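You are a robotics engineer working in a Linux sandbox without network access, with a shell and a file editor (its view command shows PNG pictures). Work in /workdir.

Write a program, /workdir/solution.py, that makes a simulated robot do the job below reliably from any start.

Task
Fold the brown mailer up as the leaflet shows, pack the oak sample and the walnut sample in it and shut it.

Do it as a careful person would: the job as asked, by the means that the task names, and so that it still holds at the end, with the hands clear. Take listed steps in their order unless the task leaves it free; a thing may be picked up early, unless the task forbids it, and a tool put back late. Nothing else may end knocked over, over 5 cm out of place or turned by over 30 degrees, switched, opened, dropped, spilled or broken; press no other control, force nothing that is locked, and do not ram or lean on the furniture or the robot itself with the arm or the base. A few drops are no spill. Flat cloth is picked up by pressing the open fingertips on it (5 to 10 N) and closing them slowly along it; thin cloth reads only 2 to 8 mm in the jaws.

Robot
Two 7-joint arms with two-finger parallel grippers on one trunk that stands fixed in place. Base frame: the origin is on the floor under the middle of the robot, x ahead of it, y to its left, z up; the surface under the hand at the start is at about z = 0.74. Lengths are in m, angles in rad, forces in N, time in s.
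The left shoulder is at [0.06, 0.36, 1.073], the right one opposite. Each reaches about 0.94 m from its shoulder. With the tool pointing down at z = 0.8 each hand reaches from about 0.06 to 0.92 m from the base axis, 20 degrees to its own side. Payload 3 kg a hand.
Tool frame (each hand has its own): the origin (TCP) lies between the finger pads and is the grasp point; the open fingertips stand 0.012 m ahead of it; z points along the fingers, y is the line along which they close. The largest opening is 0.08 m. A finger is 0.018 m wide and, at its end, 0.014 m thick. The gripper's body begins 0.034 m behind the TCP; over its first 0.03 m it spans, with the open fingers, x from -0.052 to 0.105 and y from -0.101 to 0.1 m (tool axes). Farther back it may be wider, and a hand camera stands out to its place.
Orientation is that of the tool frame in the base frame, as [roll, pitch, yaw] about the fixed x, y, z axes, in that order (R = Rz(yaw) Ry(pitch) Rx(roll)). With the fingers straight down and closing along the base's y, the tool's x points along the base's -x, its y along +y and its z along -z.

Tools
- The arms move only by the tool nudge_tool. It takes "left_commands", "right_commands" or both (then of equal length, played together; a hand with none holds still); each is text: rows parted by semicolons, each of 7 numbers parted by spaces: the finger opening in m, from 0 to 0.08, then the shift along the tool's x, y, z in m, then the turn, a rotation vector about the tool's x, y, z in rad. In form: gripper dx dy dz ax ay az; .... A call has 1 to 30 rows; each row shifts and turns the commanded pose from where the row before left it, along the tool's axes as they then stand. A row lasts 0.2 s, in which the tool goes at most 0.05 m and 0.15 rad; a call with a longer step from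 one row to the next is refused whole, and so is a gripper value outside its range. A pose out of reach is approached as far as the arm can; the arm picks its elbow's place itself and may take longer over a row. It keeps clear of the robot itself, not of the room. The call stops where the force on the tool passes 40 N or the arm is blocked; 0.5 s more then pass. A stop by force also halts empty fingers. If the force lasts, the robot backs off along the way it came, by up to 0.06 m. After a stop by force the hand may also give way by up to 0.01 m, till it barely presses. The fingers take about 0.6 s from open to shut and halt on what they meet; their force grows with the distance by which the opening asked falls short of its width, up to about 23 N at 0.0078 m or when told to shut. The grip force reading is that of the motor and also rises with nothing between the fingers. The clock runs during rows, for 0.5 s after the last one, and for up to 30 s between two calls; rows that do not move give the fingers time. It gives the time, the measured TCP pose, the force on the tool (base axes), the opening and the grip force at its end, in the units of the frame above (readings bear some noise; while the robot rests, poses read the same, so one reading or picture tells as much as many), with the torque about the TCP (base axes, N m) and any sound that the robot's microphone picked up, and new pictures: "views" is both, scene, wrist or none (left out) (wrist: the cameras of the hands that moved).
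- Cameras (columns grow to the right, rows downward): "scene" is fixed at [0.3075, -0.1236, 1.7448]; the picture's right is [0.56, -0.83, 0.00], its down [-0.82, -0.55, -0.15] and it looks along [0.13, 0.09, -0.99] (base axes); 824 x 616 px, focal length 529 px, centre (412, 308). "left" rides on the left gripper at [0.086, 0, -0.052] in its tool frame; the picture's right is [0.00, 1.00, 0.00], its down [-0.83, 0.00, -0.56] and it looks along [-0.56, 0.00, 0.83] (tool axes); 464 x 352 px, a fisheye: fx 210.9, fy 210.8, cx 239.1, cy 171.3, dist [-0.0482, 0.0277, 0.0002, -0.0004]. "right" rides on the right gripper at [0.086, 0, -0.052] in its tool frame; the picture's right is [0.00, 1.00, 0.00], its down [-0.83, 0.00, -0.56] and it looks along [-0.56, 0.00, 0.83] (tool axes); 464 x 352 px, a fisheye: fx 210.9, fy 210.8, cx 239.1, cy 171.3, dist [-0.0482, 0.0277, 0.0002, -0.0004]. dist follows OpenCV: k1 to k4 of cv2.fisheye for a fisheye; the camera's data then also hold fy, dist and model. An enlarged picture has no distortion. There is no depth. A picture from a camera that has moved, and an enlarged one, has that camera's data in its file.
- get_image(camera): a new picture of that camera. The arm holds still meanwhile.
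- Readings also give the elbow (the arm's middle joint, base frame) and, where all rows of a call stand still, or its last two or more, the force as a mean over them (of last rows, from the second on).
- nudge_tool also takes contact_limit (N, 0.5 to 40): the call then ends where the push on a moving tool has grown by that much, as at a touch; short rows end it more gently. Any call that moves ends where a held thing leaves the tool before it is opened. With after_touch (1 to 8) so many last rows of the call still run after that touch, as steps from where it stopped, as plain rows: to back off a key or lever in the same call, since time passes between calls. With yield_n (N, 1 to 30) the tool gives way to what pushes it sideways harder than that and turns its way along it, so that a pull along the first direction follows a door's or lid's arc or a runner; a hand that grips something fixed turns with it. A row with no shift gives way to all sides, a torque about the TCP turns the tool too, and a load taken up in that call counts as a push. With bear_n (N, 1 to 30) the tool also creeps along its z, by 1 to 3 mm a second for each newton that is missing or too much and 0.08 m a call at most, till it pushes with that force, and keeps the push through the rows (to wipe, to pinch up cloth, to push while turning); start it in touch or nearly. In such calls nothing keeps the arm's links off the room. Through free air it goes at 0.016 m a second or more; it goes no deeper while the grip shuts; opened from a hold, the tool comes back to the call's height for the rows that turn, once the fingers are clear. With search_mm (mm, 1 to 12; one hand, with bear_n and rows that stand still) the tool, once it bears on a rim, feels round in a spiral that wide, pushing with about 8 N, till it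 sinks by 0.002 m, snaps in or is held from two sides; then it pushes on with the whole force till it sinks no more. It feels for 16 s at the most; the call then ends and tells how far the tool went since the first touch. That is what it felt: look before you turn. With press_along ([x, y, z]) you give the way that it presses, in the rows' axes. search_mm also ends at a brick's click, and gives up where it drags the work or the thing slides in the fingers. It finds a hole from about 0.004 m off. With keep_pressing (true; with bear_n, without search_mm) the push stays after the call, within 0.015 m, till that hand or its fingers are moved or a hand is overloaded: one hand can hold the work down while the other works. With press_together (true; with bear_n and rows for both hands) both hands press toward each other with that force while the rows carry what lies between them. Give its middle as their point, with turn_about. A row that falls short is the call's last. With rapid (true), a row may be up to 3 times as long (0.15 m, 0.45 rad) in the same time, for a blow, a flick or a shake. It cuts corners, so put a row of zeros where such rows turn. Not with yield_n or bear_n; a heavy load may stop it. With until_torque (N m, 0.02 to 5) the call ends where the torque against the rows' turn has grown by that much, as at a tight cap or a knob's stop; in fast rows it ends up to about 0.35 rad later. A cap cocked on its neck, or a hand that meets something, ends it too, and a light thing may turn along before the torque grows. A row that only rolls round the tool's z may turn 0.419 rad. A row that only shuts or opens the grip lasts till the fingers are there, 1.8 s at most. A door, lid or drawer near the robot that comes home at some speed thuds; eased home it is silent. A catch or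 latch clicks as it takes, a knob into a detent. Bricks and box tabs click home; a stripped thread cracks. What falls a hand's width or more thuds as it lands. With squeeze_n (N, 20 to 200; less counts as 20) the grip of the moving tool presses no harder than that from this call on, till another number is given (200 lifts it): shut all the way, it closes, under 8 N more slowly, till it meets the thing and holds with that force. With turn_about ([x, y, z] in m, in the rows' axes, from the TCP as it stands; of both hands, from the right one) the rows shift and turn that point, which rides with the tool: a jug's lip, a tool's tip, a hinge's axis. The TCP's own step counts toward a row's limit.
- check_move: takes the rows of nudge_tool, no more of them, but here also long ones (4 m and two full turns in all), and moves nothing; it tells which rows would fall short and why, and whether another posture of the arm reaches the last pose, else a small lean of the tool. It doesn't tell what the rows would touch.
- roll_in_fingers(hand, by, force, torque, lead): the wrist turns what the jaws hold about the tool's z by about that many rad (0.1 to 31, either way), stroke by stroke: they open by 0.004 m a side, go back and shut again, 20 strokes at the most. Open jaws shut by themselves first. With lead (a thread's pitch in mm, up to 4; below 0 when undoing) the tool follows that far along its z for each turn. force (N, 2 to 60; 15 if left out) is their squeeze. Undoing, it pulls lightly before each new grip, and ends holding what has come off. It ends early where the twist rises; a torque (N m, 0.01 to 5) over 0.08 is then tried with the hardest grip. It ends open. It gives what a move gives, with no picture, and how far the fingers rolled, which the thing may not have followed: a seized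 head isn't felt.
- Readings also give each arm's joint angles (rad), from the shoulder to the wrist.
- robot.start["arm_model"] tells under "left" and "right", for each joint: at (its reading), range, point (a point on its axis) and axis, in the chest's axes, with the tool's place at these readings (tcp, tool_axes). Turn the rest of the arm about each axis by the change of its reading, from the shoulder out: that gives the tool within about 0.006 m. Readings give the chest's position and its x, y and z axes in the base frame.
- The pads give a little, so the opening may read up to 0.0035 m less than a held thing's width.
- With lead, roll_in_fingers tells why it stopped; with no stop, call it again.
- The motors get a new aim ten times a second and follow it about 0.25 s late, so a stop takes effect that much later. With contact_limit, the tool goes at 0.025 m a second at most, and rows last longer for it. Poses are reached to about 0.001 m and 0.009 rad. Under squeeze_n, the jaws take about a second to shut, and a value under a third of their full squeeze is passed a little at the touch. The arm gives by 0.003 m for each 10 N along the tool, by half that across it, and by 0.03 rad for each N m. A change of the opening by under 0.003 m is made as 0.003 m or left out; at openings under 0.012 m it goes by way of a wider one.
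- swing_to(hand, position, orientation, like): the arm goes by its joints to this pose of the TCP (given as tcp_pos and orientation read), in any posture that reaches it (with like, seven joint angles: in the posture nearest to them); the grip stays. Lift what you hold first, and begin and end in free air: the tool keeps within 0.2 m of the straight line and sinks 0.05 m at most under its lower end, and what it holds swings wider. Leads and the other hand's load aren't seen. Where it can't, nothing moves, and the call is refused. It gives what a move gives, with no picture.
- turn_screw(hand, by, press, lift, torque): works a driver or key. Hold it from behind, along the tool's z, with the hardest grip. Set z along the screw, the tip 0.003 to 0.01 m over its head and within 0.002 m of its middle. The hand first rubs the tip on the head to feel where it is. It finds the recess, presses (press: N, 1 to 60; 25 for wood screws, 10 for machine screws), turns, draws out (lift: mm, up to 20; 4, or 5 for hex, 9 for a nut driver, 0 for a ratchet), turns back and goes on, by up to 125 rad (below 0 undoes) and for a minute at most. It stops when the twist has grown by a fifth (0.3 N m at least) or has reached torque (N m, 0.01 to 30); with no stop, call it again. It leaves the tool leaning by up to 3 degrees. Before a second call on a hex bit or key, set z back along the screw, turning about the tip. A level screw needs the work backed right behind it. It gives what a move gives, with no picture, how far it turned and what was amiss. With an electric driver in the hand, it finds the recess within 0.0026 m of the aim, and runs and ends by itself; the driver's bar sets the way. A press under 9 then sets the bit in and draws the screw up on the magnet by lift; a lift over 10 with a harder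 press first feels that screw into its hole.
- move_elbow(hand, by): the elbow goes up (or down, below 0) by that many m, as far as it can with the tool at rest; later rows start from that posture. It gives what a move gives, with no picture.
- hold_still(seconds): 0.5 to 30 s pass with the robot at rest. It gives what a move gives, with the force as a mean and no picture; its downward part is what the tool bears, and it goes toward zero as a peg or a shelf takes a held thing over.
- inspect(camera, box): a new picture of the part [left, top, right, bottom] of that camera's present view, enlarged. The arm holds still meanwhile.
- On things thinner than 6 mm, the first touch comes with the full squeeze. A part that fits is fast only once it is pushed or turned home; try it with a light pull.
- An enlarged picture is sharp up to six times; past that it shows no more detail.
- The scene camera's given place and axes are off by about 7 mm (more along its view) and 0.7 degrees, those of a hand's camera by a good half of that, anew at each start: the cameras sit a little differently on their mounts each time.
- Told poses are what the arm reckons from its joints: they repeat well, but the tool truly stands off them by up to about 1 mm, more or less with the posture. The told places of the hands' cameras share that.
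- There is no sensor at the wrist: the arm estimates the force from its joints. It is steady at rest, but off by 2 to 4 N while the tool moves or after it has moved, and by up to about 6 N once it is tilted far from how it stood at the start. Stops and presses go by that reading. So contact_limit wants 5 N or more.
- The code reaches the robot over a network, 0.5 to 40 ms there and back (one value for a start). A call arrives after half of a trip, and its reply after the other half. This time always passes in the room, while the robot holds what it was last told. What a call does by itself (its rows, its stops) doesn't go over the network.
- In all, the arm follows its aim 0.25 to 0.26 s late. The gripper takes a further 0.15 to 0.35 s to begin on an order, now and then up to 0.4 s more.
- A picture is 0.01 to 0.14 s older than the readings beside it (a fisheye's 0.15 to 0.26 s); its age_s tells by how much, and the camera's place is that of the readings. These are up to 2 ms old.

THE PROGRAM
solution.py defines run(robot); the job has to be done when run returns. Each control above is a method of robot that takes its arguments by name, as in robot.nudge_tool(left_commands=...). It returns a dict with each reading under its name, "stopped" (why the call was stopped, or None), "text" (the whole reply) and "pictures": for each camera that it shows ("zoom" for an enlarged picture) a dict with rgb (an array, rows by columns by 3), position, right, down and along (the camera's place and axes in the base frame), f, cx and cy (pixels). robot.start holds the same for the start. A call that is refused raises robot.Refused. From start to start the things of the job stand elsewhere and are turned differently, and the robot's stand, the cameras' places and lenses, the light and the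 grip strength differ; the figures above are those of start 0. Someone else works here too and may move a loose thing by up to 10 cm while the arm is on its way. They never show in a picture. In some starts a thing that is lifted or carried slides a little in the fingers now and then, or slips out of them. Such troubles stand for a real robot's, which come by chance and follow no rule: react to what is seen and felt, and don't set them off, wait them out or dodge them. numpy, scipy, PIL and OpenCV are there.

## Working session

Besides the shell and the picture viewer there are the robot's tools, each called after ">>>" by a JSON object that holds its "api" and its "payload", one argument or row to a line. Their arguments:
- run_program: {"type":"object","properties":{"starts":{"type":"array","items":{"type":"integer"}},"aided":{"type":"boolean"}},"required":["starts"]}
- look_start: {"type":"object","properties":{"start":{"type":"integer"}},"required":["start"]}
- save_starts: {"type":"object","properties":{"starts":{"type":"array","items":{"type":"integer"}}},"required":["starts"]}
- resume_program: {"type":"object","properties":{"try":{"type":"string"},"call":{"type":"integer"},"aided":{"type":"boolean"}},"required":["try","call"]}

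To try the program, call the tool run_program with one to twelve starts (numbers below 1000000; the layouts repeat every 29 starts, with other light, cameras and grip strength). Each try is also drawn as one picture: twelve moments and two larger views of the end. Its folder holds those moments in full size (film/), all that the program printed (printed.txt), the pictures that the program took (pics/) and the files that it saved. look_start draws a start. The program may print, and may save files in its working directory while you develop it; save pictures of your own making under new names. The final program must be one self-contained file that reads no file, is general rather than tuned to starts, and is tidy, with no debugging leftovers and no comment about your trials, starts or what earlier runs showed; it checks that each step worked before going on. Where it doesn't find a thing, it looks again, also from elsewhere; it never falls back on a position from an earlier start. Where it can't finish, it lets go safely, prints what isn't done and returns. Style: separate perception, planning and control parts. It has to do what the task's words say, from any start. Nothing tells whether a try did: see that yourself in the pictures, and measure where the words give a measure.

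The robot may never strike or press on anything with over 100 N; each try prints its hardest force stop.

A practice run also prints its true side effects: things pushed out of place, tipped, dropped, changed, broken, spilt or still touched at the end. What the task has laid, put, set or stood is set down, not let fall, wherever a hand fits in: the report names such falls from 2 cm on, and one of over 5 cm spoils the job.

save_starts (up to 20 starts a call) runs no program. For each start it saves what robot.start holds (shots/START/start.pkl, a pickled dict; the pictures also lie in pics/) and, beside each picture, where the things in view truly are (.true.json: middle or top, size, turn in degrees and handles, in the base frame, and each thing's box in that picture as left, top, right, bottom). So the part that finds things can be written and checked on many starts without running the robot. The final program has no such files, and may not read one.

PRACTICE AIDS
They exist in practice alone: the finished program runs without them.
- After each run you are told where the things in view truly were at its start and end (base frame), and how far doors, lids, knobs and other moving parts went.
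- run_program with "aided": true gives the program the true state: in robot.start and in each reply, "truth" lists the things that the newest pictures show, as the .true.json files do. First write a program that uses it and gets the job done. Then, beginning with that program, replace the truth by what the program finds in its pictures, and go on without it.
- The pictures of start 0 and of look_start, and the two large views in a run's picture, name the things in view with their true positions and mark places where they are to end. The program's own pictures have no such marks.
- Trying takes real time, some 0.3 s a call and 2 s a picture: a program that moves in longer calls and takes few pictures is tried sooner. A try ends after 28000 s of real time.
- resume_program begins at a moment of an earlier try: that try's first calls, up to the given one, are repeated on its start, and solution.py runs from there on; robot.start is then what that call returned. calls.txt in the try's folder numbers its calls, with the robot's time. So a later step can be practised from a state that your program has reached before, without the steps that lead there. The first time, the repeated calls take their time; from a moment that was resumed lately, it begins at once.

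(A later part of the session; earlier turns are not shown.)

>>> {"api": "run_program", "payload": {
  "starts": [1740,1741,1742,1743,1744,1745,1747,1750,1751]
}}

```text
start 1740: the program ran to its end; ended at 741 s after 421 calls; force stops 0; side effects: none; picture: runs/135_start1740/film.png
truly, at the start (base frame, m): brown mailer middle [0.397, 0.05, 0.741], turned -93.0 degrees; oak sample middle [0.394, -0.258, 0.748], turned 83.0 degrees; brown mailer inside top [0.401, 0.05, 0.743], turned -93.0 degrees; walnut sample middle [0.621, -0.184, 0.748], turned -27.0 degrees; brown mailer left lid wing middle [0.576, 0.144, 0.741], turned to 0.0 degrees (shut 90.0, open 0.0); brown mailer left back ear middle [0.49, 0.16, 0.741], turned to 0.0 degrees (shut 90.0, open 0.0); brown mailer left wall top middle [0.407, 0.208, 0.741], turned to 0.0 degrees (shut 90.0, open 0.0); brown mailer left outer wall middle [0.405, 0.174, 0.741], turned to -0.0 degrees (shut 90.0, open 0.0); brown mailer left inner wall middle [0.409, 0.241, 0.741], turned to 0.0 degrees (shut 90.0, open 0.0); brown mailer lid middle [0.569, 0.04, 0.741], turned to -0.0 degrees (shut 90.0, open 0.0); brown mailer back wall middle [0.484, 0.045, 0.741], turned to -0.0 degrees (shut 90.0, open 0.0); brown mailer tuck flap middle [0.651, 0.035, 0.741], turned to -0.0 degrees (shut 90.0, open 0.0); end bracket middle [0.525, -0.438, 0.757], turned 5.0 degrees; brown mailer left front ear middle [0.319, 0.17, 0.741], turned to -0.0 degrees (shut 90.0, open 0.0); red sanding drum middle [0.543, 0.443, 0.75], turned 90.0 degrees; brown mailer right lid wing middle [0.564, -0.065, 0.741], turned to 0.0 degrees (shut 90.0, open 0.0)
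truly, at the end (base frame, m): brown mailer middle [0.52, 0.04, 0.741], turned -91.0 degrees; brown mailer right wall top middle [0.518, -0.05, 0.803], turned to 88.6 degrees (shut 90.0, open 0.0); brown mailer right lid wing middle [0.519, -0.042, 0.778], turned to 89.5 degrees (shut 90.0, open 0.0); brown mailer right outer wall middle [0.518, -0.053, 0.772], turned to 89.5 degrees (shut 90.0, open 0.0); brown mailer right inner wall middle [0.518, -0.046, 0.773], turned to 90.8 degrees (shut 90.0, open 0.0); brown mailer left wall top middle [0.523, 0.13, 0.803], turned to 89.8 degrees (shut 90.0, open 0.0); brown mailer lid middle [0.521, 0.04, 0.8], turned to 91.3 degrees (shut 90.0, open 0.0); brown mailer left lid wing middle [0.523, 0.122, 0.778], turned to 89.0 degrees (shut 90.0, open 0.0); brown mailer front wall middle [0.463, 0.042, 0.772], turned to 89.2 degrees (shut 90.0, open 0.0); brown mailer left outer wall middle [0.523, 0.134, 0.772], turned to 89.5 degrees (shut 90.0, open 0.0); brown mailer tuck flap middle [0.466, 0.041, 0.771], turned to 88.3 degrees (shut 90.0, open 0.0); brown mailer left inner wall middle [0.522, 0.126, 0.773], turned to 89.5 degrees (shut 90.0, open 0.0); knurled screw middle [0.718, 0.443, 0.764], turned 90.0 degrees; brown mailer back wall middle [0.576, 0.039, 0.772], turned to 91.2 degrees (shut 90.0, open 0.0); mailer leaflet middle [0.861, 0.013, 0.873], turned -87.0 degrees; screw stand middle [0.718, 0.473, 0.753], turned -90.0 degrees
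truly, parts that move: brown mailer left lid wing turns from 90 (shut) to 0 (open) degrees: 0 at the start, 0 to 149.2 on the way, 89 at the end; brown mailer left back ear turns from 90 (shut) to 0 (open) degrees: 0 at the start, -18.1 to 140.9 on the way, 89.5 at the end; brown mailer left wall top turns from 90 (shut) to 0 (open) degrees: 0 at the start, -0.3 to 98.3 on the way, 89.8 at the end; brown mailer left outer wall turns from 90 (shut) to 0 (open) degrees: -0 at the start, -0 to 90.4 on the way, 89.5 at the end; brown mailer left inner wall turns from 90 (shut) to 0 (open) degrees: 0 at the start, -0.4 to 104.2 on the way, 89.5 at the end; brown mailer lid turns from 90 (shut) to 0 (open) degrees: -0 at the start, -0 to 91.3 on the way, 91.3 at the end; brown mailer back wall turns from 90 (shut) to 0 (open) degrees: -0 at the start, -0 to 144.2 on the way, 91.2 at the end; brown mailer tuck flap turns from 90 (shut) to 0 (open) degrees: -0 at the start, -17.7 to 117.1 on the way, 88.3 at the end
The samples are packed and the mailer is shut.

start 1741: the program ran to its end; ended at 808 s after 448 calls; force stops 0; side effects: none; picture: runs/135_start1741/film.png
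truly, at the start (base frame, m): brown mailer middle [0.459, 0.042, 0.741], turned -97.0 degrees; oak sample middle [0.474, -0.322, 0.748], turned 7.0 degrees; brown mailer inside top [0.463, 0.041, 0.743], turned -97.0 degrees; walnut sample middle [0.594, -0.222, 0.748], turned -96.0 degrees; brown mailer left lid wing middle [0.644, 0.124, 0.741], turned to 0.0 degrees (shut 90.0, open 0.0); brown mailer left back ear middle [0.559, 0.145, 0.741], turned to 0.0 degrees (shut 90.0, open 0.0); end bracket middle [0.525, -0.438, 0.757], turned 5.0 degrees; brown mailer lid middle [0.631, 0.02, 0.741], turned to -0.0 degrees (shut 90.0, open 0.0); brown mailer tuck flap middle [0.712, 0.01, 0.741], turned to -0.0 degrees (shut 90.0, open 0.0); brown mailer left wall top middle [0.479, 0.198, 0.741], turned to 0.0 degrees (shut 90.0, open 0.0); brown mailer left inner wall middle [0.483, 0.231, 0.741], turned to 0.0 degrees (shut 90.0, open 0.0); brown mailer left outer wall middle [0.475, 0.165, 0.741], turned to -0.0 degrees (shut 90.0, open 0.0); brown mailer back wall middle [0.546, 0.031, 0.741], turned to -0.0 degrees (shut 90.0, open 0.0); mailer leaflet middle [0.867, -0.019, 0.873], turned -88.0 degrees; knurled screw middle [0.718, 0.443, 0.764], turned 90.0 degrees; chain link middle [0.413, -0.525, 0.757], turned 0.0 degrees
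truly, at the end (base frame, m): brown mailer right wall top middle [0.516, -0.052, 0.803], turned to 88.5 degrees (shut 90.0, open 0.0); brown mailer right lid wing middle [0.517, -0.044, 0.778], turned to 89.9 degrees (shut 90.0, open 0.0); brown mailer right outer wall middle [0.516, -0.055, 0.772], turned to 89.5 degrees (shut 90.0, open 0.0); brown mailer right inner wall middle [0.516, -0.048, 0.773], turned to 90.8 degrees (shut 90.0, open 0.0); brown mailer left wall top middle [0.521, 0.128, 0.803], turned to 89.3 degrees (shut 90.0, open 0.0); brown mailer lid middle [0.519, 0.038, 0.8], turned to 91.4 degrees (shut 90.0, open 0.0); brown mailer left lid wing middle [0.522, 0.121, 0.778], turned to 89.0 degrees (shut 90.0, open 0.0); brown mailer left outer wall middle [0.521, 0.132, 0.772], turned to 89.5 degrees (shut 90.0, open 0.0); brown mailer front wall middle [0.462, 0.04, 0.772], turned to 89.3 degrees (shut 90.0, open 0.0); brown mailer left inner wall middle [0.521, 0.125, 0.773], turned to 90.0 degrees (shut 90.0, open 0.0); brown mailer tuck flap middle [0.465, 0.04, 0.771], turned to 88.2 degrees (shut 90.0, open 0.0); knurled screw middle [0.718, 0.443, 0.764], turned 90.0 degrees; brown mailer back wall middle [0.575, 0.037, 0.772], turned to 91.1 degrees (shut 90.0, open 0.0); mailer leaflet middle [0.867, -0.019, 0.873], turned -88.0 degrees; screw stand middle [0.718, 0.473, 0.753], turned -90.0 degrees; knurled screw middle [0.718, 0.503, 0.764], turned 90.0 degrees
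truly, parts that move: brown mailer left lid wing turns from 90 (shut) to 0 (open) degrees: 0 at the start, 0 to 151.1 on the way, 89 at the end; brown mailer left back ear turns from 90 (shut) to 0 (open) degrees: 0 at the start, -18.5 to 143.9 on the way, 89.5 at the end; brown mailer lid turns from 90 (shut) to 0 (open) degrees: -0 at the start, -0 to 91.4 on the way, 91.4 at the end; brown mailer tuck flap turns from 90 (shut) to 0 (open) degrees: -0 at the start, -18.7 to 119.6 on the way, 88.2 at the end; brown mailer left wall top turns from 90 (shut) to 0 (open) degrees: 0 at the start, -0.3 to 98.2 on the way, 89.3 at the end; brown mailer left inner wall turns from 90 (shut) to 0 (open) degrees: 0 at the start, 0 to 104 on the way, 90 at the end; brown mailer left outer wall turns from 90 (shut) to 0 (open) degrees: -0 at the start, -0 to 90 on the way, 89.5 at the end; brown mailer back wall turns from 90 (shut) to 0 (open) degrees: -0 at the start, -0 to 144.4 on the way, 91.1 at the end
Could not make room on the bench: the sample has moved
The samples are packed and the mailer is shut.

start 1742: the program ran to its end; ended at 778 s after 444 calls; force stops 0; side effects: none; picture: runs/135_start1742/film.png
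truly, at the start (base frame, m): brown mailer middle [0.44, 0.146, 0.741], turned -113.0 degrees; oak sample middle [0.383, -0.144, 0.748], turned -51.0 degrees; brown mailer inside top [0.443, 0.144, 0.743], turned -113.0 degrees; walnut sample middle [0.632, -0.129, 0.748], turned 123.0 degrees; brown mailer left outer wall middle [0.489, 0.26, 0.741], turned to -0.0 degrees (shut 90.0, open 0.0); brown mailer left wall top middle [0.502, 0.291, 0.741], turned to 0.0 degrees (shut 90.0, open 0.0); brown mailer left back ear middle [0.564, 0.217, 0.741], turned to 0.0 degrees (shut 90.0, open 0.0); brown mailer left inner wall middle [0.515, 0.321, 0.741], turned to 0.0 degrees (shut 90.0, open 0.0); brown mailer left front ear middle [0.407, 0.286, 0.741], turned to -0.0 degrees (shut 90.0, open 0.0); end bracket middle [0.525, -0.288, 0.757], turned 5.0 degrees; brown mailer back wall middle [0.52, 0.111, 0.741], turned to -0.0 degrees (shut 90.0, open 0.0); brown mailer front wall middle [0.36, 0.18, 0.741], turned to 0.0 degrees (shut 90.0, open 0.0); brown mailer left lid wing middle [0.64, 0.173, 0.741], turned to 0.0 degrees (shut 90.0, open 0.0); chain link middle [0.413, -0.375, 0.757], turned 0.0 degrees; brown mailer lid middle [0.598, 0.078, 0.741], turned to -0.0 degrees (shut 90.0, open 0.0); brown mailer right outer wall middle [0.39, 0.032, 0.741], turned to -0.0 degrees (shut 90.0, open 0.0)
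truly, at the end (base frame, m): brown mailer right wall top middle [0.532, 0.016, 0.803], turned to 88.3 degrees (shut 90.0, open 0.0); brown mailer right lid wing middle [0.534, 0.023, 0.778], turned to 89.0 degrees (shut 90.0, open 0.0); brown mailer right outer wall middle [0.532, 0.012, 0.772], turned to 89.5 degrees (shut 90.0, open 0.0); brown mailer right inner wall middle [0.533, 0.019, 0.773], turned to 91.0 degrees (shut 90.0, open 0.0); mailer leaflet middle [0.877, 0.155, 0.873], turned -90.0 degrees; brown mailer left wall top middle [0.551, 0.195, 0.803], turned to 89.1 degrees (shut 90.0, open 0.0); brown mailer lid middle [0.542, 0.105, 0.8], turned to 91.4 degrees (shut 90.0, open 0.0); brown mailer left lid wing middle [0.551, 0.187, 0.778], turned to 89.2 degrees (shut 90.0, open 0.0); brown mailer left outer wall middle [0.551, 0.198, 0.772], turned to 89.5 degrees (shut 90.0, open 0.0); brown mailer left inner wall middle [0.551, 0.191, 0.773], turned to 90.2 degrees (shut 90.0, open 0.0); brown mailer front wall middle [0.485, 0.111, 0.772], turned to 89.3 degrees (shut 90.0, open 0.0); brown mailer tuck flap middle [0.488, 0.111, 0.771], turned to 88.1 degrees (shut 90.0, open 0.0); brown mailer back wall middle [0.597, 0.099, 0.772], turned to 91.0 degrees (shut 90.0, open 0.0); end bracket middle [0.525, -0.288, 0.757], turned 5.0 degrees; knurled screw middle [0.718, 0.593, 0.764], turned 90.0 degrees; chain link middle [0.413, -0.375, 0.757], turned 0.0 degrees
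truly, parts that move: brown mailer left outer wall turns from 90 (shut) to 0 (open) degrees: -0 at the start, -0 to 89.9 on the way, 89.5 at the end; brown mailer left wall top turns from 90 (shut) to 0 (open) degrees: 0 at the start, -0.3 to 98 on the way, 89.1 at the end; brown mailer left back ear turns from 90 (shut) to 0 (open) degrees: 0 at the start, -16.4 to 142.5 on the way, 89.5 at the end; brown mailer left inner wall turns from 90 (shut) to 0 (open) degrees: 0 at the start, 0 to 108.3 on the way, 90.2 at the end; brown mailer left front ear turns from 90 (shut) to 0 (open) degrees: -0 at the start, -11.6 to 146.3 on the way, 89.5 at the end; brown mailer back wall turns from 90 (shut) to 0 (open) degrees: -0 at the start, -0 to 143.6 on the way, 91 at the end; brown mailer front wall turns from 90 (shut) to 0 (open) degrees: 0 at the start, 0 to 140.4 on the way, 89.3 at the end; brown mailer left lid wing turns from 90 (shut) to 0 (open) degrees: 0 at the start, -0.7 to 150.5 on the way, 89.2 at the end
The samples are packed and the mailer is shut.

start 1743: the program ran to its end; ended at 812 s after 450 calls; force stops 0; side effects: none; picture: runs/135_start1743/film.png
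truly, at the start (base frame, m): brown mailer middle [0.575, 0.148, 0.741], turned -173.0 degrees; oak sample middle [0.776, -0.162, 0.748], turned 53.0 degrees; brown mailer inside top [0.575, 0.144, 0.743], turned -173.0 degrees; walnut sample middle [0.799, 0.01, 0.748], turned 55.0 degrees; brown mailer tuck flap middle [0.607, -0.105, 0.741], turned to -0.0 degrees (shut 90.0, open 0.0); brown mailer right front ear middle [0.45, 0.218, 0.741], turned to -0.0 degrees (shut 90.0, open 0.0); brown mailer front wall middle [0.564, 0.234, 0.741], turned to 0.0 degrees (shut 90.0, open 0.0); brown mailer lid middle [0.596, -0.023, 0.741], turned to -0.0 degrees (shut 90.0, open 0.0); brown mailer right lid wing middle [0.493, -0.037, 0.741], turned to 0.0 degrees (shut 90.0, open 0.0); brown mailer right outer wall middle [0.452, 0.132, 0.741], turned to -0.0 degrees (shut 90.0, open 0.0); brown mailer right wall top middle [0.418, 0.128, 0.741], turned to 0.0 degrees (shut 90.0, open 0.0); brown mailer left front ear middle [0.678, 0.247, 0.741], turned to -0.0 degrees (shut 90.0, open 0.0); brown mailer right inner wall middle [0.385, 0.124, 0.741], turned to 0.0 degrees (shut 90.0, open 0.0); brown mailer left lid wing middle [0.7, -0.011, 0.741], turned to 0.0 degrees (shut 90.0, open 0.0); brown mailer back wall middle [0.586, 0.061, 0.741], turned to -0.0 degrees (shut 90.0, open 0.0); brown mailer right back ear middle [0.472, 0.048, 0.741], turned to 0.0 degrees (shut 90.0, open 0.0)
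truly, at the end (base frame, m): brown mailer middle [0.546, 0.173, 0.741], turned -87.0 degrees; mailer leaflet middle [0.768, 0.482, 0.873], turned -42.0 degrees; brown mailer right wall top middle [0.55, 0.083, 0.803], turned to 88.0 degrees (shut 90.0, open 0.0); brown mailer right lid wing middle [0.551, 0.091, 0.778], turned to 90.1 degrees (shut 90.0, open 0.0); brown mailer right outer wall middle [0.551, 0.079, 0.772], turned to 89.5 degrees (shut 90.0, open 0.0); brown mailer right inner wall middle [0.55, 0.087, 0.773], turned to 91.3 degrees (shut 90.0, open 0.0); brown mailer left wall top middle [0.542, 0.263, 0.803], turned to 89.7 degrees (shut 90.0, open 0.0); brown mailer lid middle [0.547, 0.173, 0.8], turned to 91.3 degrees (shut 90.0, open 0.0); brown mailer left lid wing middle [0.543, 0.255, 0.778], turned to 89.1 degrees (shut 90.0, open 0.0); brown mailer left outer wall middle [0.542, 0.266, 0.772], turned to 89.5 degrees (shut 90.0, open 0.0); brown mailer front wall middle [0.49, 0.17, 0.772], turned to 89.3 degrees (shut 90.0, open 0.0); brown mailer left inner wall middle [0.542, 0.259, 0.773], turned to 89.6 degrees (shut 90.0, open 0.0); brown mailer tuck flap middle [0.493, 0.17, 0.771], turned to 88.2 degrees (shut 90.0, open 0.0); brown mailer back wall middle [0.602, 0.175, 0.772], turned to 91.1 degrees (shut 90.0, open 0.0)
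truly, parts that move: brown mailer tuck flap turns from 90 (shut) to 0 (open) degrees: -0 at the start, -18.5 to 118.2 on the way, 88.2 at the end; brown mailer right front ear turns from 90 (shut) to 0 (open) degrees: -0 at the start, -11.9 to 143.5 on the way, 89.5 at the end; brown mailer front wall turns from 90 (shut) to 0 (open) degrees: 0 at the start, 0 to 140.6 on the way, 89.3 at the end; brown mailer lid turns from 90 (shut) to 0 (open) degrees: -0 at the start, -0 to 91.3 on the way, 91.3 at the end; brown mailer right lid wing turns from 90 (shut) to 0 (open) degrees: 0 at the start, -0.3 to 152.1 on the way, 90.1 at the end; brown mailer right outer wall turns from 90 (shut) to 0 (open) degrees: -0 at the start, -0.3 to 90.4 on the way, 89.5 at the end; brown mailer right wall top turns from 90 (shut) to 0 (open) degrees: 0 at the start, -0.5 to 95.2 on the way, 88 at the end; brown mailer left front ear turns from 90 (shut) to 0 (open) degrees: -0 at the start, -11.9 to 148.6 on the way, 89.5 at the end
The samples are packed and the mailer is shut.

start 1744: the program ran to its end; ended at 789 s after 445 calls; force stops 0; side effects: none; picture: runs/135_start1744/film.png
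truly, at the start (base frame, m): brown mailer middle [0.438, 0.207, 0.741], turned -100.0 degrees; oak sample middle [0.367, -0.238, 0.748], turned 33.0 degrees; brown mailer inside top [0.442, 0.207, 0.743], turned -100.0 degrees; walnut sample middle [0.626, -0.066, 0.748], turned -103.0 degrees; brown mailer back wall middle [0.524, 0.193, 0.741], turned to -0.0 degrees (shut 90.0, open 0.0); brown mailer left back ear middle [0.542, 0.306, 0.741], turned to 0.0 degrees (shut 90.0, open 0.0); brown mailer left outer wall middle [0.459, 0.33, 0.741], turned to -0.0 degrees (shut 90.0, open 0.0); brown mailer lid middle [0.608, 0.178, 0.741], turned to -0.0 degrees (shut 90.0, open 0.0); brown mailer left wall top middle [0.464, 0.363, 0.741], turned to 0.0 degrees (shut 90.0, open 0.0); brown mailer front wall middle [0.352, 0.222, 0.741], turned to 0.0 degrees (shut 90.0, open 0.0); brown mailer left lid wing middle [0.626, 0.281, 0.741], turned to 0.0 degrees (shut 90.0, open 0.0); brown mailer right back ear middle [0.503, 0.08, 0.741], turned to 0.0 degrees (shut 90.0, open 0.0); brown mailer left front ear middle [0.373, 0.335, 0.741], turned to -0.0 degrees (shut 90.0, open 0.0); brown mailer right outer wall middle [0.417, 0.085, 0.741], turned to -0.0 degrees (shut 90.0, open 0.0); brown mailer left inner wall middle [0.47, 0.396, 0.741], turned to 0.0 degrees (shut 90.0, open 0.0); brown mailer right lid wing middle [0.59, 0.075, 0.741], turned to 0.0 degrees (shut 90.0, open 0.0)
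truly, at the end (base frame, m): brown mailer right wall top middle [0.504, -0.027, 0.803], turned to 89.0 degrees (shut 90.0, open 0.0); brown mailer right lid wing middle [0.505, -0.019, 0.778], turned to 89.5 degrees (shut 90.0, open 0.0); brown mailer right outer wall middle [0.504, -0.03, 0.772], turned to 89.5 degrees (shut 90.0, open 0.0); brown mailer right inner wall middle [0.504, -0.023, 0.773], turned to 90.3 degrees (shut 90.0, open 0.0); brown mailer left wall top middle [0.525, 0.153, 0.803], turned to 90.1 degrees (shut 90.0, open 0.0); brown mailer lid middle [0.515, 0.063, 0.8], turned to 91.2 degrees (shut 90.0, open 0.0); mailer leaflet middle [0.858, 0.076, 0.873], turned -92.0 degrees; brown mailer left lid wing middle [0.524, 0.144, 0.778], turned to 89.6 degrees (shut 90.0, open 0.0); brown mailer left outer wall middle [0.525, 0.156, 0.772], turned to 89.5 degrees (shut 90.0, open 0.0); brown mailer front wall middle [0.458, 0.069, 0.772], turned to 89.2 degrees (shut 90.0, open 0.0); brown mailer left inner wall middle [0.524, 0.149, 0.773], turned to 89.2 degrees (shut 90.0, open 0.0); brown mailer tuck flap middle [0.461, 0.069, 0.771], turned to 88.3 degrees (shut 90.0, open 0.0); brown mailer back wall middle [0.57, 0.057, 0.772], turned to 91.2 degrees (shut 90.0, open 0.0); end bracket middle [0.525, -0.288, 0.757], turned 5.0 degrees; chain link middle [0.413, -0.375, 0.757], turned 0.0 degrees
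truly, parts that move: brown mailer back wall turns from 90 (shut) to 0 (open) degrees: -0 at the start, -0 to 143.6 on the way, 91.2 at the end; brown mailer left back ear turns from 90 (shut) to 0 (open) degrees: 0 at the start, -16.5 to 140.5 on the way, 89.5 at the end; brown mailer left outer wall turns from 90 (shut) to 0 (open) degrees: -0 at the start, -0 to 89.9 on the way, 89.5 at the end; brown mailer lid turns from 90 (shut) to 0 (open) degrees: -0 at the start, -0 to 91.2 on the way, 91.2 at the end; brown mailer left wall top turns from 90 (shut) to 0 (open) degrees: 0 at the start, -0.3 to 98.1 on the way, 90.1 at the end; brown mailer front wall turns from 90 (shut) to 0 (open) degrees: 0 at the start, 0 to 141.2 on the way, 89.2 at the end; brown mailer left lid wing turns from 90 (shut) to 0 (open) degrees: 0 at the start, -0.2 to 151.2 on the way, 89.6 at the end; brown mailer right back ear turns from 90 (shut) to 0 (open) degrees: 0 at the start, -16.5 to 141.3 on the way, 89.5 at the end
The samples are packed and the mailer is shut.

start 1745: the program ran to its end; ended at 832 s after 486 calls; force stops 0; side effects: none; picture: runs/135_start1745/film.png
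truly, at the start (base frame, m): brown mailer middle [0.5, 0.191, 0.741], turned -91.0 degrees; oak sample middle [0.518, -0.194, 0.748], turned -164.0 degrees; brown mailer inside top [0.504, 0.191, 0.743], turned -91.0 degrees; walnut sample middle [0.715, -0.066, 0.748], turned 161.0 degrees; brown mailer left front ear middle [0.416, 0.307, 0.741], turned to -0.0 degrees (shut 90.0, open 0.0); brown mailer left outer wall middle [0.501, 0.315, 0.741], turned to -0.0 degrees (shut 90.0, open 0.0); brown mailer left wall top middle [0.502, 0.349, 0.741], turned to 0.0 degrees (shut 90.0, open 0.0); end bracket middle [0.625, -0.288, 0.757], turned 5.0 degrees; brown mailer left inner wall middle [0.502, 0.382, 0.741], turned to 0.0 degrees (shut 90.0, open 0.0); brown mailer front wall middle [0.413, 0.192, 0.741], turned to 0.0 degrees (shut 90.0, open 0.0); brown mailer left back ear middle [0.587, 0.305, 0.741], turned to 0.0 degrees (shut 90.0, open 0.0); chain link middle [0.513, -0.375, 0.757], turned 0.0 degrees; brown mailer back wall middle [0.587, 0.19, 0.741], turned to -0.0 degrees (shut 90.0, open 0.0); brown mailer right inner wall middle [0.498, 0.0, 0.741], turned to 0.0 degrees (shut 90.0, open 0.0); brown mailer left lid wing middle [0.674, 0.294, 0.741], turned to 0.0 degrees (shut 90.0, open 0.0); brown mailer right front ear middle [0.413, 0.077, 0.741], turned to -0.0 degrees (shut 90.0, open 0.0)
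truly, at the end (base frame, m): brown mailer right wall top middle [0.514, -0.031, 0.803], turned to 89.1 degrees (shut 90.0, open 0.0); brown mailer right lid wing middle [0.515, -0.023, 0.778], turned to 89.0 degrees (shut 90.0, open 0.0); brown mailer right outer wall middle [0.514, -0.034, 0.772], turned to 89.5 degrees (shut 90.0, open 0.0); brown mailer right inner wall middle [0.514, -0.027, 0.773], turned to 90.2 degrees (shut 90.0, open 0.0); brown mailer left wall top middle [0.519, 0.15, 0.803], turned to 89.0 degrees (shut 90.0, open 0.0); brown mailer lid middle [0.517, 0.059, 0.8], turned to 91.3 degrees (shut 90.0, open 0.0); brown mailer left lid wing middle [0.519, 0.142, 0.778], turned to 89.5 degrees (shut 90.0, open 0.0); brown mailer left outer wall middle [0.519, 0.153, 0.772], turned to 89.5 degrees (shut 90.0, open 0.0); brown mailer left inner wall middle [0.519, 0.146, 0.773], turned to 90.3 degrees (shut 90.0, open 0.0); brown mailer front wall middle [0.459, 0.061, 0.772], turned to 89.3 degrees (shut 90.0, open 0.0); brown mailer tuck flap middle [0.462, 0.061, 0.771], turned to 88.3 degrees (shut 90.0, open 0.0); brown mailer back wall middle [0.572, 0.058, 0.772], turned to 91.1 degrees (shut 90.0, open 0.0); mailer leaflet middle [0.951, 0.109, 0.873], turned -89.0 degrees; end bracket middle [0.625, -0.288, 0.757], turned 5.0 degrees; chain link middle [0.513, -0.375, 0.757], turned 0.0 degrees
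truly, parts that move: brown mailer left front ear turns from 90 (shut) to 0 (open) degrees: -0 at the start, -12.4 to 146.5 on the way, 89.5 at the end; brown mailer left outer wall turns from 90 (shut) to 0 (open) degrees: -0 at the start, -0 to 90.4 on the way, 89.5 at the end; brown mailer left wall top turns from 90 (shut) to 0 (open) degrees: 0 at the start, -0.4 to 98.3 on the way, 89 at the end; brown mailer left inner wall turns from 90 (shut) to 0 (open) degrees: 0 at the start, 0 to 107.3 on the way, 90.3 at the end; brown mailer front wall turns from 90 (shut) to 0 (open) degrees: 0 at the start, 0 to 140.8 on the way, 89.3 at the end; brown mailer left back ear turns from 90 (shut) to 0 (open) degrees: 0 at the start, -13 to 142.6 on the way, 89.5 at the end; brown mailer back wall turns from 90 (shut) to 0 (open) degrees: -0 at the start, -0 to 142.3 on the way, 91.1 at the end; brown mailer right inner wall turns from 90 (shut) to 0 (open) degrees: 0 at the start, -0.1 to 104.3 on the way, 90.2 at the end
The samples are packed and the mailer is shut.

start 1747: the program ran to its end; ended at 820 s after 469 calls; force stops 0; side effects: none; picture: runs/135_start1747/film.png
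truly, at the start (base frame, m): brown mailer middle [0.451, 0.134, 0.741], turned -9.0 degrees; oak sample middle [0.402, -0.104, 0.748], turned 33.0 degrees; brown mailer inside top [0.452, 0.138, 0.743], turned -9.0 degrees; walnut sample middle [0.722, -0.066, 0.748], turned 156.0 degrees; end bracket middle [0.525, -0.288, 0.757], turned 5.0 degrees; brown mailer right front ear middle [0.552, 0.032, 0.741], turned to -0.0 degrees (shut 90.0, open 0.0); brown mailer front wall middle [0.438, 0.048, 0.741], turned to 0.0 degrees (shut 90.0, open 0.0); brown mailer lid middle [0.477, 0.305, 0.741], turned to -0.0 degrees (shut 90.0, open 0.0); brown mailer back wall middle [0.464, 0.22, 0.741], turned to -0.0 degrees (shut 90.0, open 0.0); brown mailer left lid wing middle [0.374, 0.321, 0.741], turned to 0.0 degrees (shut 90.0, open 0.0); brown mailer left back ear middle [0.35, 0.236, 0.741], turned to 0.0 degrees (shut 90.0, open 0.0); brown mailer tuck flap middle [0.489, 0.386, 0.741], turned to -0.0 degrees (shut 90.0, open 0.0); brown mailer right lid wing middle [0.58, 0.29, 0.741], turned to 0.0 degrees (shut 90.0, open 0.0); brown mailer right back ear middle [0.578, 0.202, 0.741], turned to 0.0 degrees (shut 90.0, open 0.0); chain link middle [0.413, -0.375, 0.757], turned 0.0 degrees; brown mailer right outer wall middle [0.574, 0.116, 0.741], turned to -0.0 degrees (shut 90.0, open 0.0)
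truly, at the end (base frame, m): brown mailer right wall top middle [0.497, 0.018, 0.803], turned to 89.4 degrees (shut 90.0, open 0.0); mailer leaflet middle [0.844, 0.226, 0.873], turned -82.0 degrees; brown mailer right lid wing middle [0.498, 0.026, 0.778], turned to 89.3 degrees (shut 90.0, open 0.0); brown mailer right outer wall middle [0.496, 0.015, 0.772], turned to 89.5 degrees (shut 90.0, open 0.0); brown mailer right inner wall middle [0.497, 0.022, 0.773], turned to 90.0 degrees (shut 90.0, open 0.0); brown mailer left wall top middle [0.504, 0.199, 0.803], turned to 89.6 degrees (shut 90.0, open 0.0); brown mailer lid middle [0.501, 0.108, 0.8], turned to 91.3 degrees (shut 90.0, open 0.0); brown mailer left lid wing middle [0.505, 0.19, 0.778], turned to 89.9 degrees (shut 90.0, open 0.0); brown mailer left outer wall middle [0.505, 0.202, 0.772], turned to 89.5 degrees (shut 90.0, open 0.0); brown mailer left inner wall middle [0.504, 0.195, 0.773], turned to 89.8 degrees (shut 90.0, open 0.0); brown mailer front wall middle [0.444, 0.111, 0.772], turned to 89.3 degrees (shut 90.0, open 0.0); brown mailer back wall middle [0.556, 0.106, 0.772], turned to 91.1 degrees (shut 90.0, open 0.0); end bracket middle [0.525, -0.288, 0.757], turned 5.0 degrees; knurled screw middle [0.718, 0.593, 0.764], turned 90.0 degrees; chain link middle [0.413, -0.375, 0.757], turned 0.0 degrees
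truly, parts that move: brown mailer right front ear turns from 90 (shut) to 0 (open) degrees: -0 at the start, -10 to 143.9 on the way, 89.5 at the end; brown mailer front wall turns from 90 (shut) to 0 (open) degrees: 0 at the start, 0 to 139.7 on the way, 89.3 at the end; brown mailer lid turns from 90 (shut) to 0 (open) degrees: -0 at the start, -0 to 91.3 on the way, 91.3 at the end; brown mailer back wall turns from 90 (shut) to 0 (open) degrees: -0 at the start, -0 to 142.9 on the way, 91.1 at the end; brown mailer left lid wing turns from 90 (shut) to 0 (open) degrees: 0 at the start, 0 to 151.7 on the way, 89.9 at the end; brown mailer left back ear turns from 90 (shut) to 0 (open) degrees: 0 at the start, -14.3 to 141.6 on the way, 89.5 at the end; brown mailer tuck flap turns from 90 (shut) to 0 (open) degrees: -0 at the start, -17.9 to 116 on the way, 88.3 at the end; brown mailer right lid wing turns from 90 (shut) to 0 (open) degrees: 0 at the start, 0 to 150.9 on the way, 89.3 at the end
The samples are packed and the mailer is shut.

start 1750: the program ran to its end; ended at 808 s after 446 calls; force stops 0; side effects: none; picture: runs/135_start1750/film.png
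truly, at the start (base frame, m): brown mailer middle [0.418, 0.173, 0.741], turned -87.0 degrees; oak sample middle [0.544, -0.087, 0.748], turned -79.0 degrees; brown mailer inside top [0.422, 0.173, 0.743], turned -87.0 degrees; walnut sample middle [0.442, -0.185, 0.748], turned 109.0 degrees; brown mailer left lid wing middle [0.585, 0.287, 0.741], turned to 0.0 degrees (shut 90.0, open 0.0); end bracket middle [0.525, -0.338, 0.757], turned 5.0 degrees; brown mailer left back ear middle [0.497, 0.292, 0.741], turned to 0.0 degrees (shut 90.0, open 0.0); brown mailer right lid wing middle [0.597, 0.078, 0.741], turned to 0.0 degrees (shut 90.0, open 0.0); brown mailer right back ear middle [0.51, 0.063, 0.741], turned to 0.0 degrees (shut 90.0, open 0.0); brown mailer right inner wall middle [0.429, -0.018, 0.741], turned to 0.0 degrees (shut 90.0, open 0.0); brown mailer lid middle [0.59, 0.182, 0.741], turned to -0.0 degrees (shut 90.0, open 0.0); knurled screw middle [0.718, 0.543, 0.764], turned 90.0 degrees; mailer leaflet middle [0.861, 0.085, 0.873], turned -88.0 degrees; brown mailer tuck flap middle [0.672, 0.187, 0.741], turned to -0.0 degrees (shut 90.0, open 0.0); brown mailer right wall top middle [0.427, 0.015, 0.741], turned to 0.0 degrees (shut 90.0, open 0.0); red sanding drum middle [0.543, 0.543, 0.75], turned 90.0 degrees
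truly, at the end (base frame, m): brown mailer right wall top middle [0.527, -0.01, 0.803], turned to 89.3 degrees (shut 90.0, open 0.0); brown mailer right lid wing middle [0.528, -0.003, 0.778], turned to 89.3 degrees (shut 90.0, open 0.0); brown mailer right outer wall middle [0.527, -0.014, 0.772], turned to 89.5 degrees (shut 90.0, open 0.0); brown mailer right inner wall middle [0.527, -0.007, 0.773], turned to 90.1 degrees (shut 90.0, open 0.0); brown mailer left wall top middle [0.537, 0.17, 0.803], turned to 89.7 degrees (shut 90.0, open 0.0); brown mailer lid middle [0.532, 0.08, 0.8], turned to 91.2 degrees (shut 90.0, open 0.0); mailer leaflet middle [0.863, 0.085, 0.873], turned -88.0 degrees; brown mailer left lid wing middle [0.537, 0.162, 0.778], turned to 89.9 degrees (shut 90.0, open 0.0); brown mailer left outer wall middle [0.537, 0.173, 0.772], turned to 89.5 degrees (shut 90.0, open 0.0); brown mailer front wall middle [0.475, 0.083, 0.772], turned to 89.2 degrees (shut 90.0, open 0.0); brown mailer left inner wall middle [0.537, 0.166, 0.773], turned to 89.7 degrees (shut 90.0, open 0.0); brown mailer tuck flap middle [0.478, 0.083, 0.771], turned to 88.3 degrees (shut 90.0, open 0.0); brown mailer back wall middle [0.588, 0.077, 0.772], turned to 91.2 degrees (shut 90.0, open 0.0); end bracket middle [0.525, -0.338, 0.757], turned 5.0 degrees; knurled screw middle [0.718, 0.543, 0.764], turned 90.0 degrees; screw stand middle [0.718, 0.573, 0.753], turned -90.0 degrees
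truly, parts that move: brown mailer left lid wing turns from 90 (shut) to 0 (open) degrees: 0 at the start, 0 to 151.7 on the way, 89.9 at the end; brown mailer left back ear turns from 90 (shut) to 0 (open) degrees: 0 at the start, -13.7 to 143.8 on the way, 89.5 at the end; brown mailer right lid wing turns from 90 (shut) to 0 (open) degrees: 0 at the start, 0 to 151.6 on the way, 89.3 at the end; brown mailer right back ear turns from 90 (shut) to 0 (open) degrees: 0 at the start, -13.7 to 142.2 on the way, 89.5 at the end; brown mailer right inner wall turns from 90 (shut) to 0 (open) degrees: 0 at the start, 0 to 105.8 on the way, 90.1 at the end; brown mailer lid turns from 90 (shut) to 0 (open) degrees: -0 at the start, -0 to 91.2 on the way, 91.2 at the end; brown mailer tuck flap turns from 90 (shut) to 0 (open) degrees: -0 at the start, -19 to 117.6 on the way, 88.3 at the end; brown mailer right wall top turns from 90 (shut) to 0 (open) degrees: 0 at the start, -0.3 to 95.9 on the way, 89.3 at the end
The samples are packed and the mailer is shut.

start 1751: the program ran to its end; ended at 877 s after 509 calls; force stops 0; side effects: none; picture: runs/135_start1751/film.png
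truly, at the start (base frame, m): brown mailer middle [0.595, 0.181, 0.741], turned 25.0 degrees; oak sample middle [0.459, -0.056, 0.748], turned -164.0 degrees; brown mailer inside top [0.594, 0.184, 0.743], turned 25.0 degrees; walnut sample middle [0.655, -0.041, 0.748], turned -11.0 degrees; end bracket middle [0.575, -0.288, 0.757], turned 5.0 degrees; brown mailer lid middle [0.522, 0.337, 0.741], turned to -0.0 degrees (shut 90.0, open 0.0); brown mailer left lid wing middle [0.427, 0.293, 0.741], turned to 0.0 degrees (shut 90.0, open 0.0); brown mailer tuck flap middle [0.487, 0.411, 0.741], turned to -0.0 degrees (shut 90.0, open 0.0); brown mailer back wall middle [0.558, 0.26, 0.741], turned to -0.0 degrees (shut 90.0, open 0.0); brown mailer left back ear middle [0.455, 0.209, 0.741], turned to 0.0 degrees (shut 90.0, open 0.0); brown mailer right lid wing middle [0.616, 0.382, 0.741], turned to 0.0 degrees (shut 90.0, open 0.0); chain link middle [0.463, -0.375, 0.757], turned 0.0 degrees; brown mailer right back ear middle [0.663, 0.307, 0.741], turned to 0.0 degrees (shut 90.0, open 0.0); brown mailer left outer wall middle [0.483, 0.128, 0.741], turned to -0.0 degrees (shut 90.0, open 0.0); brown mailer left wall top middle [0.452, 0.114, 0.741], turned to 0.0 degrees (shut 90.0, open 0.0); brown mailer left inner wall middle [0.422, 0.099, 0.741], turned to 0.0 degrees (shut 90.0, open 0.0)
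truly, at the end (base frame, m): brown mailer right wall top middle [0.494, -0.021, 0.803], turned to 89.3 degrees (shut 90.0, open 0.0); brown mailer right lid wing middle [0.495, -0.013, 0.778], turned to 90.8 degrees (shut 90.0, open 0.0); brown mailer right outer wall middle [0.494, -0.025, 0.772], turned to 89.5 degrees (shut 90.0, open 0.0); brown mailer right inner wall middle [0.495, -0.017, 0.773], turned to 90.0 degrees (shut 90.0, open 0.0); brown mailer left wall top middle [0.504, 0.159, 0.803], turned to 89.5 degrees (shut 90.0, open 0.0); brown mailer lid middle [0.499, 0.069, 0.8], turned to 91.3 degrees (shut 90.0, open 0.0); brown mailer left lid wing middle [0.504, 0.151, 0.778], turned to 90.1 degrees (shut 90.0, open 0.0); brown mailer left outer wall middle [0.504, 0.162, 0.772], turned to 89.5 degrees (shut 90.0, open 0.0); brown mailer front wall middle [0.442, 0.072, 0.772], turned to 89.3 degrees (shut 90.0, open 0.0); brown mailer left inner wall middle [0.504, 0.155, 0.773], turned to 89.8 degrees (shut 90.0, open 0.0); brown mailer tuck flap middle [0.445, 0.072, 0.771], turned to 88.3 degrees (shut 90.0, open 0.0); brown mailer back wall middle [0.555, 0.066, 0.772], turned to 91.2 degrees (shut 90.0, open 0.0); mailer leaflet middle [0.927, 0.155, 0.873], turned -90.0 degrees; end bracket middle [0.575, -0.288, 0.757], turned 5.0 degrees; chain link middle [0.463, -0.375, 0.757], turned 0.0 degrees
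truly, parts that move: brown mailer lid turns from 90 (shut) to 0 (open) degrees: -0 at the start, -0 to 91.3 on the way, 91.3 at the end; brown mailer left lid wing turns from 90 (shut) to 0 (open) degrees: 0 at the start, 0 to 152.1 on the way, 90.1 at the end; brown mailer tuck flap turns from 90 (shut) to 0 (open) degrees: -0 at the start, -17.6 to 117.7 on the way, 88.3 at the end; brown mailer back wall turns from 90 (shut) to 0 (open) degrees: -0 at the start, -0 to 142.9 on the way, 91.2 at the end; brown mailer left back ear turns from 90 (shut) to 0 (open) degrees: 0 at the start, -14.2 to 140.3 on the way, 89.5 at the end; brown mailer right lid wing turns from 90 (shut) to 0 (open) degrees: 0 at the start, 0 to 153 on the way, 90.8 at the end; brown mailer right back ear turns from 90 (shut) to 0 (open) degrees: 0 at the start, -14.2 to 141.8 on the way, 89.5 at the end; brown mailer left outer wall turns from 90 (shut) to 0 (open) degrees: -0 at the start, -0 to 90.4 on the way, 89.5 at the end
Could not pack the second sample: stopped in row 12 (right hand): the held thing left the tool; the commanded pose is now the measured one
The samples are packed and the mailer is shut.
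```

```bash
cd /workdir; python3 dev/proof.py '135_*'
```

```text
(no output)
```

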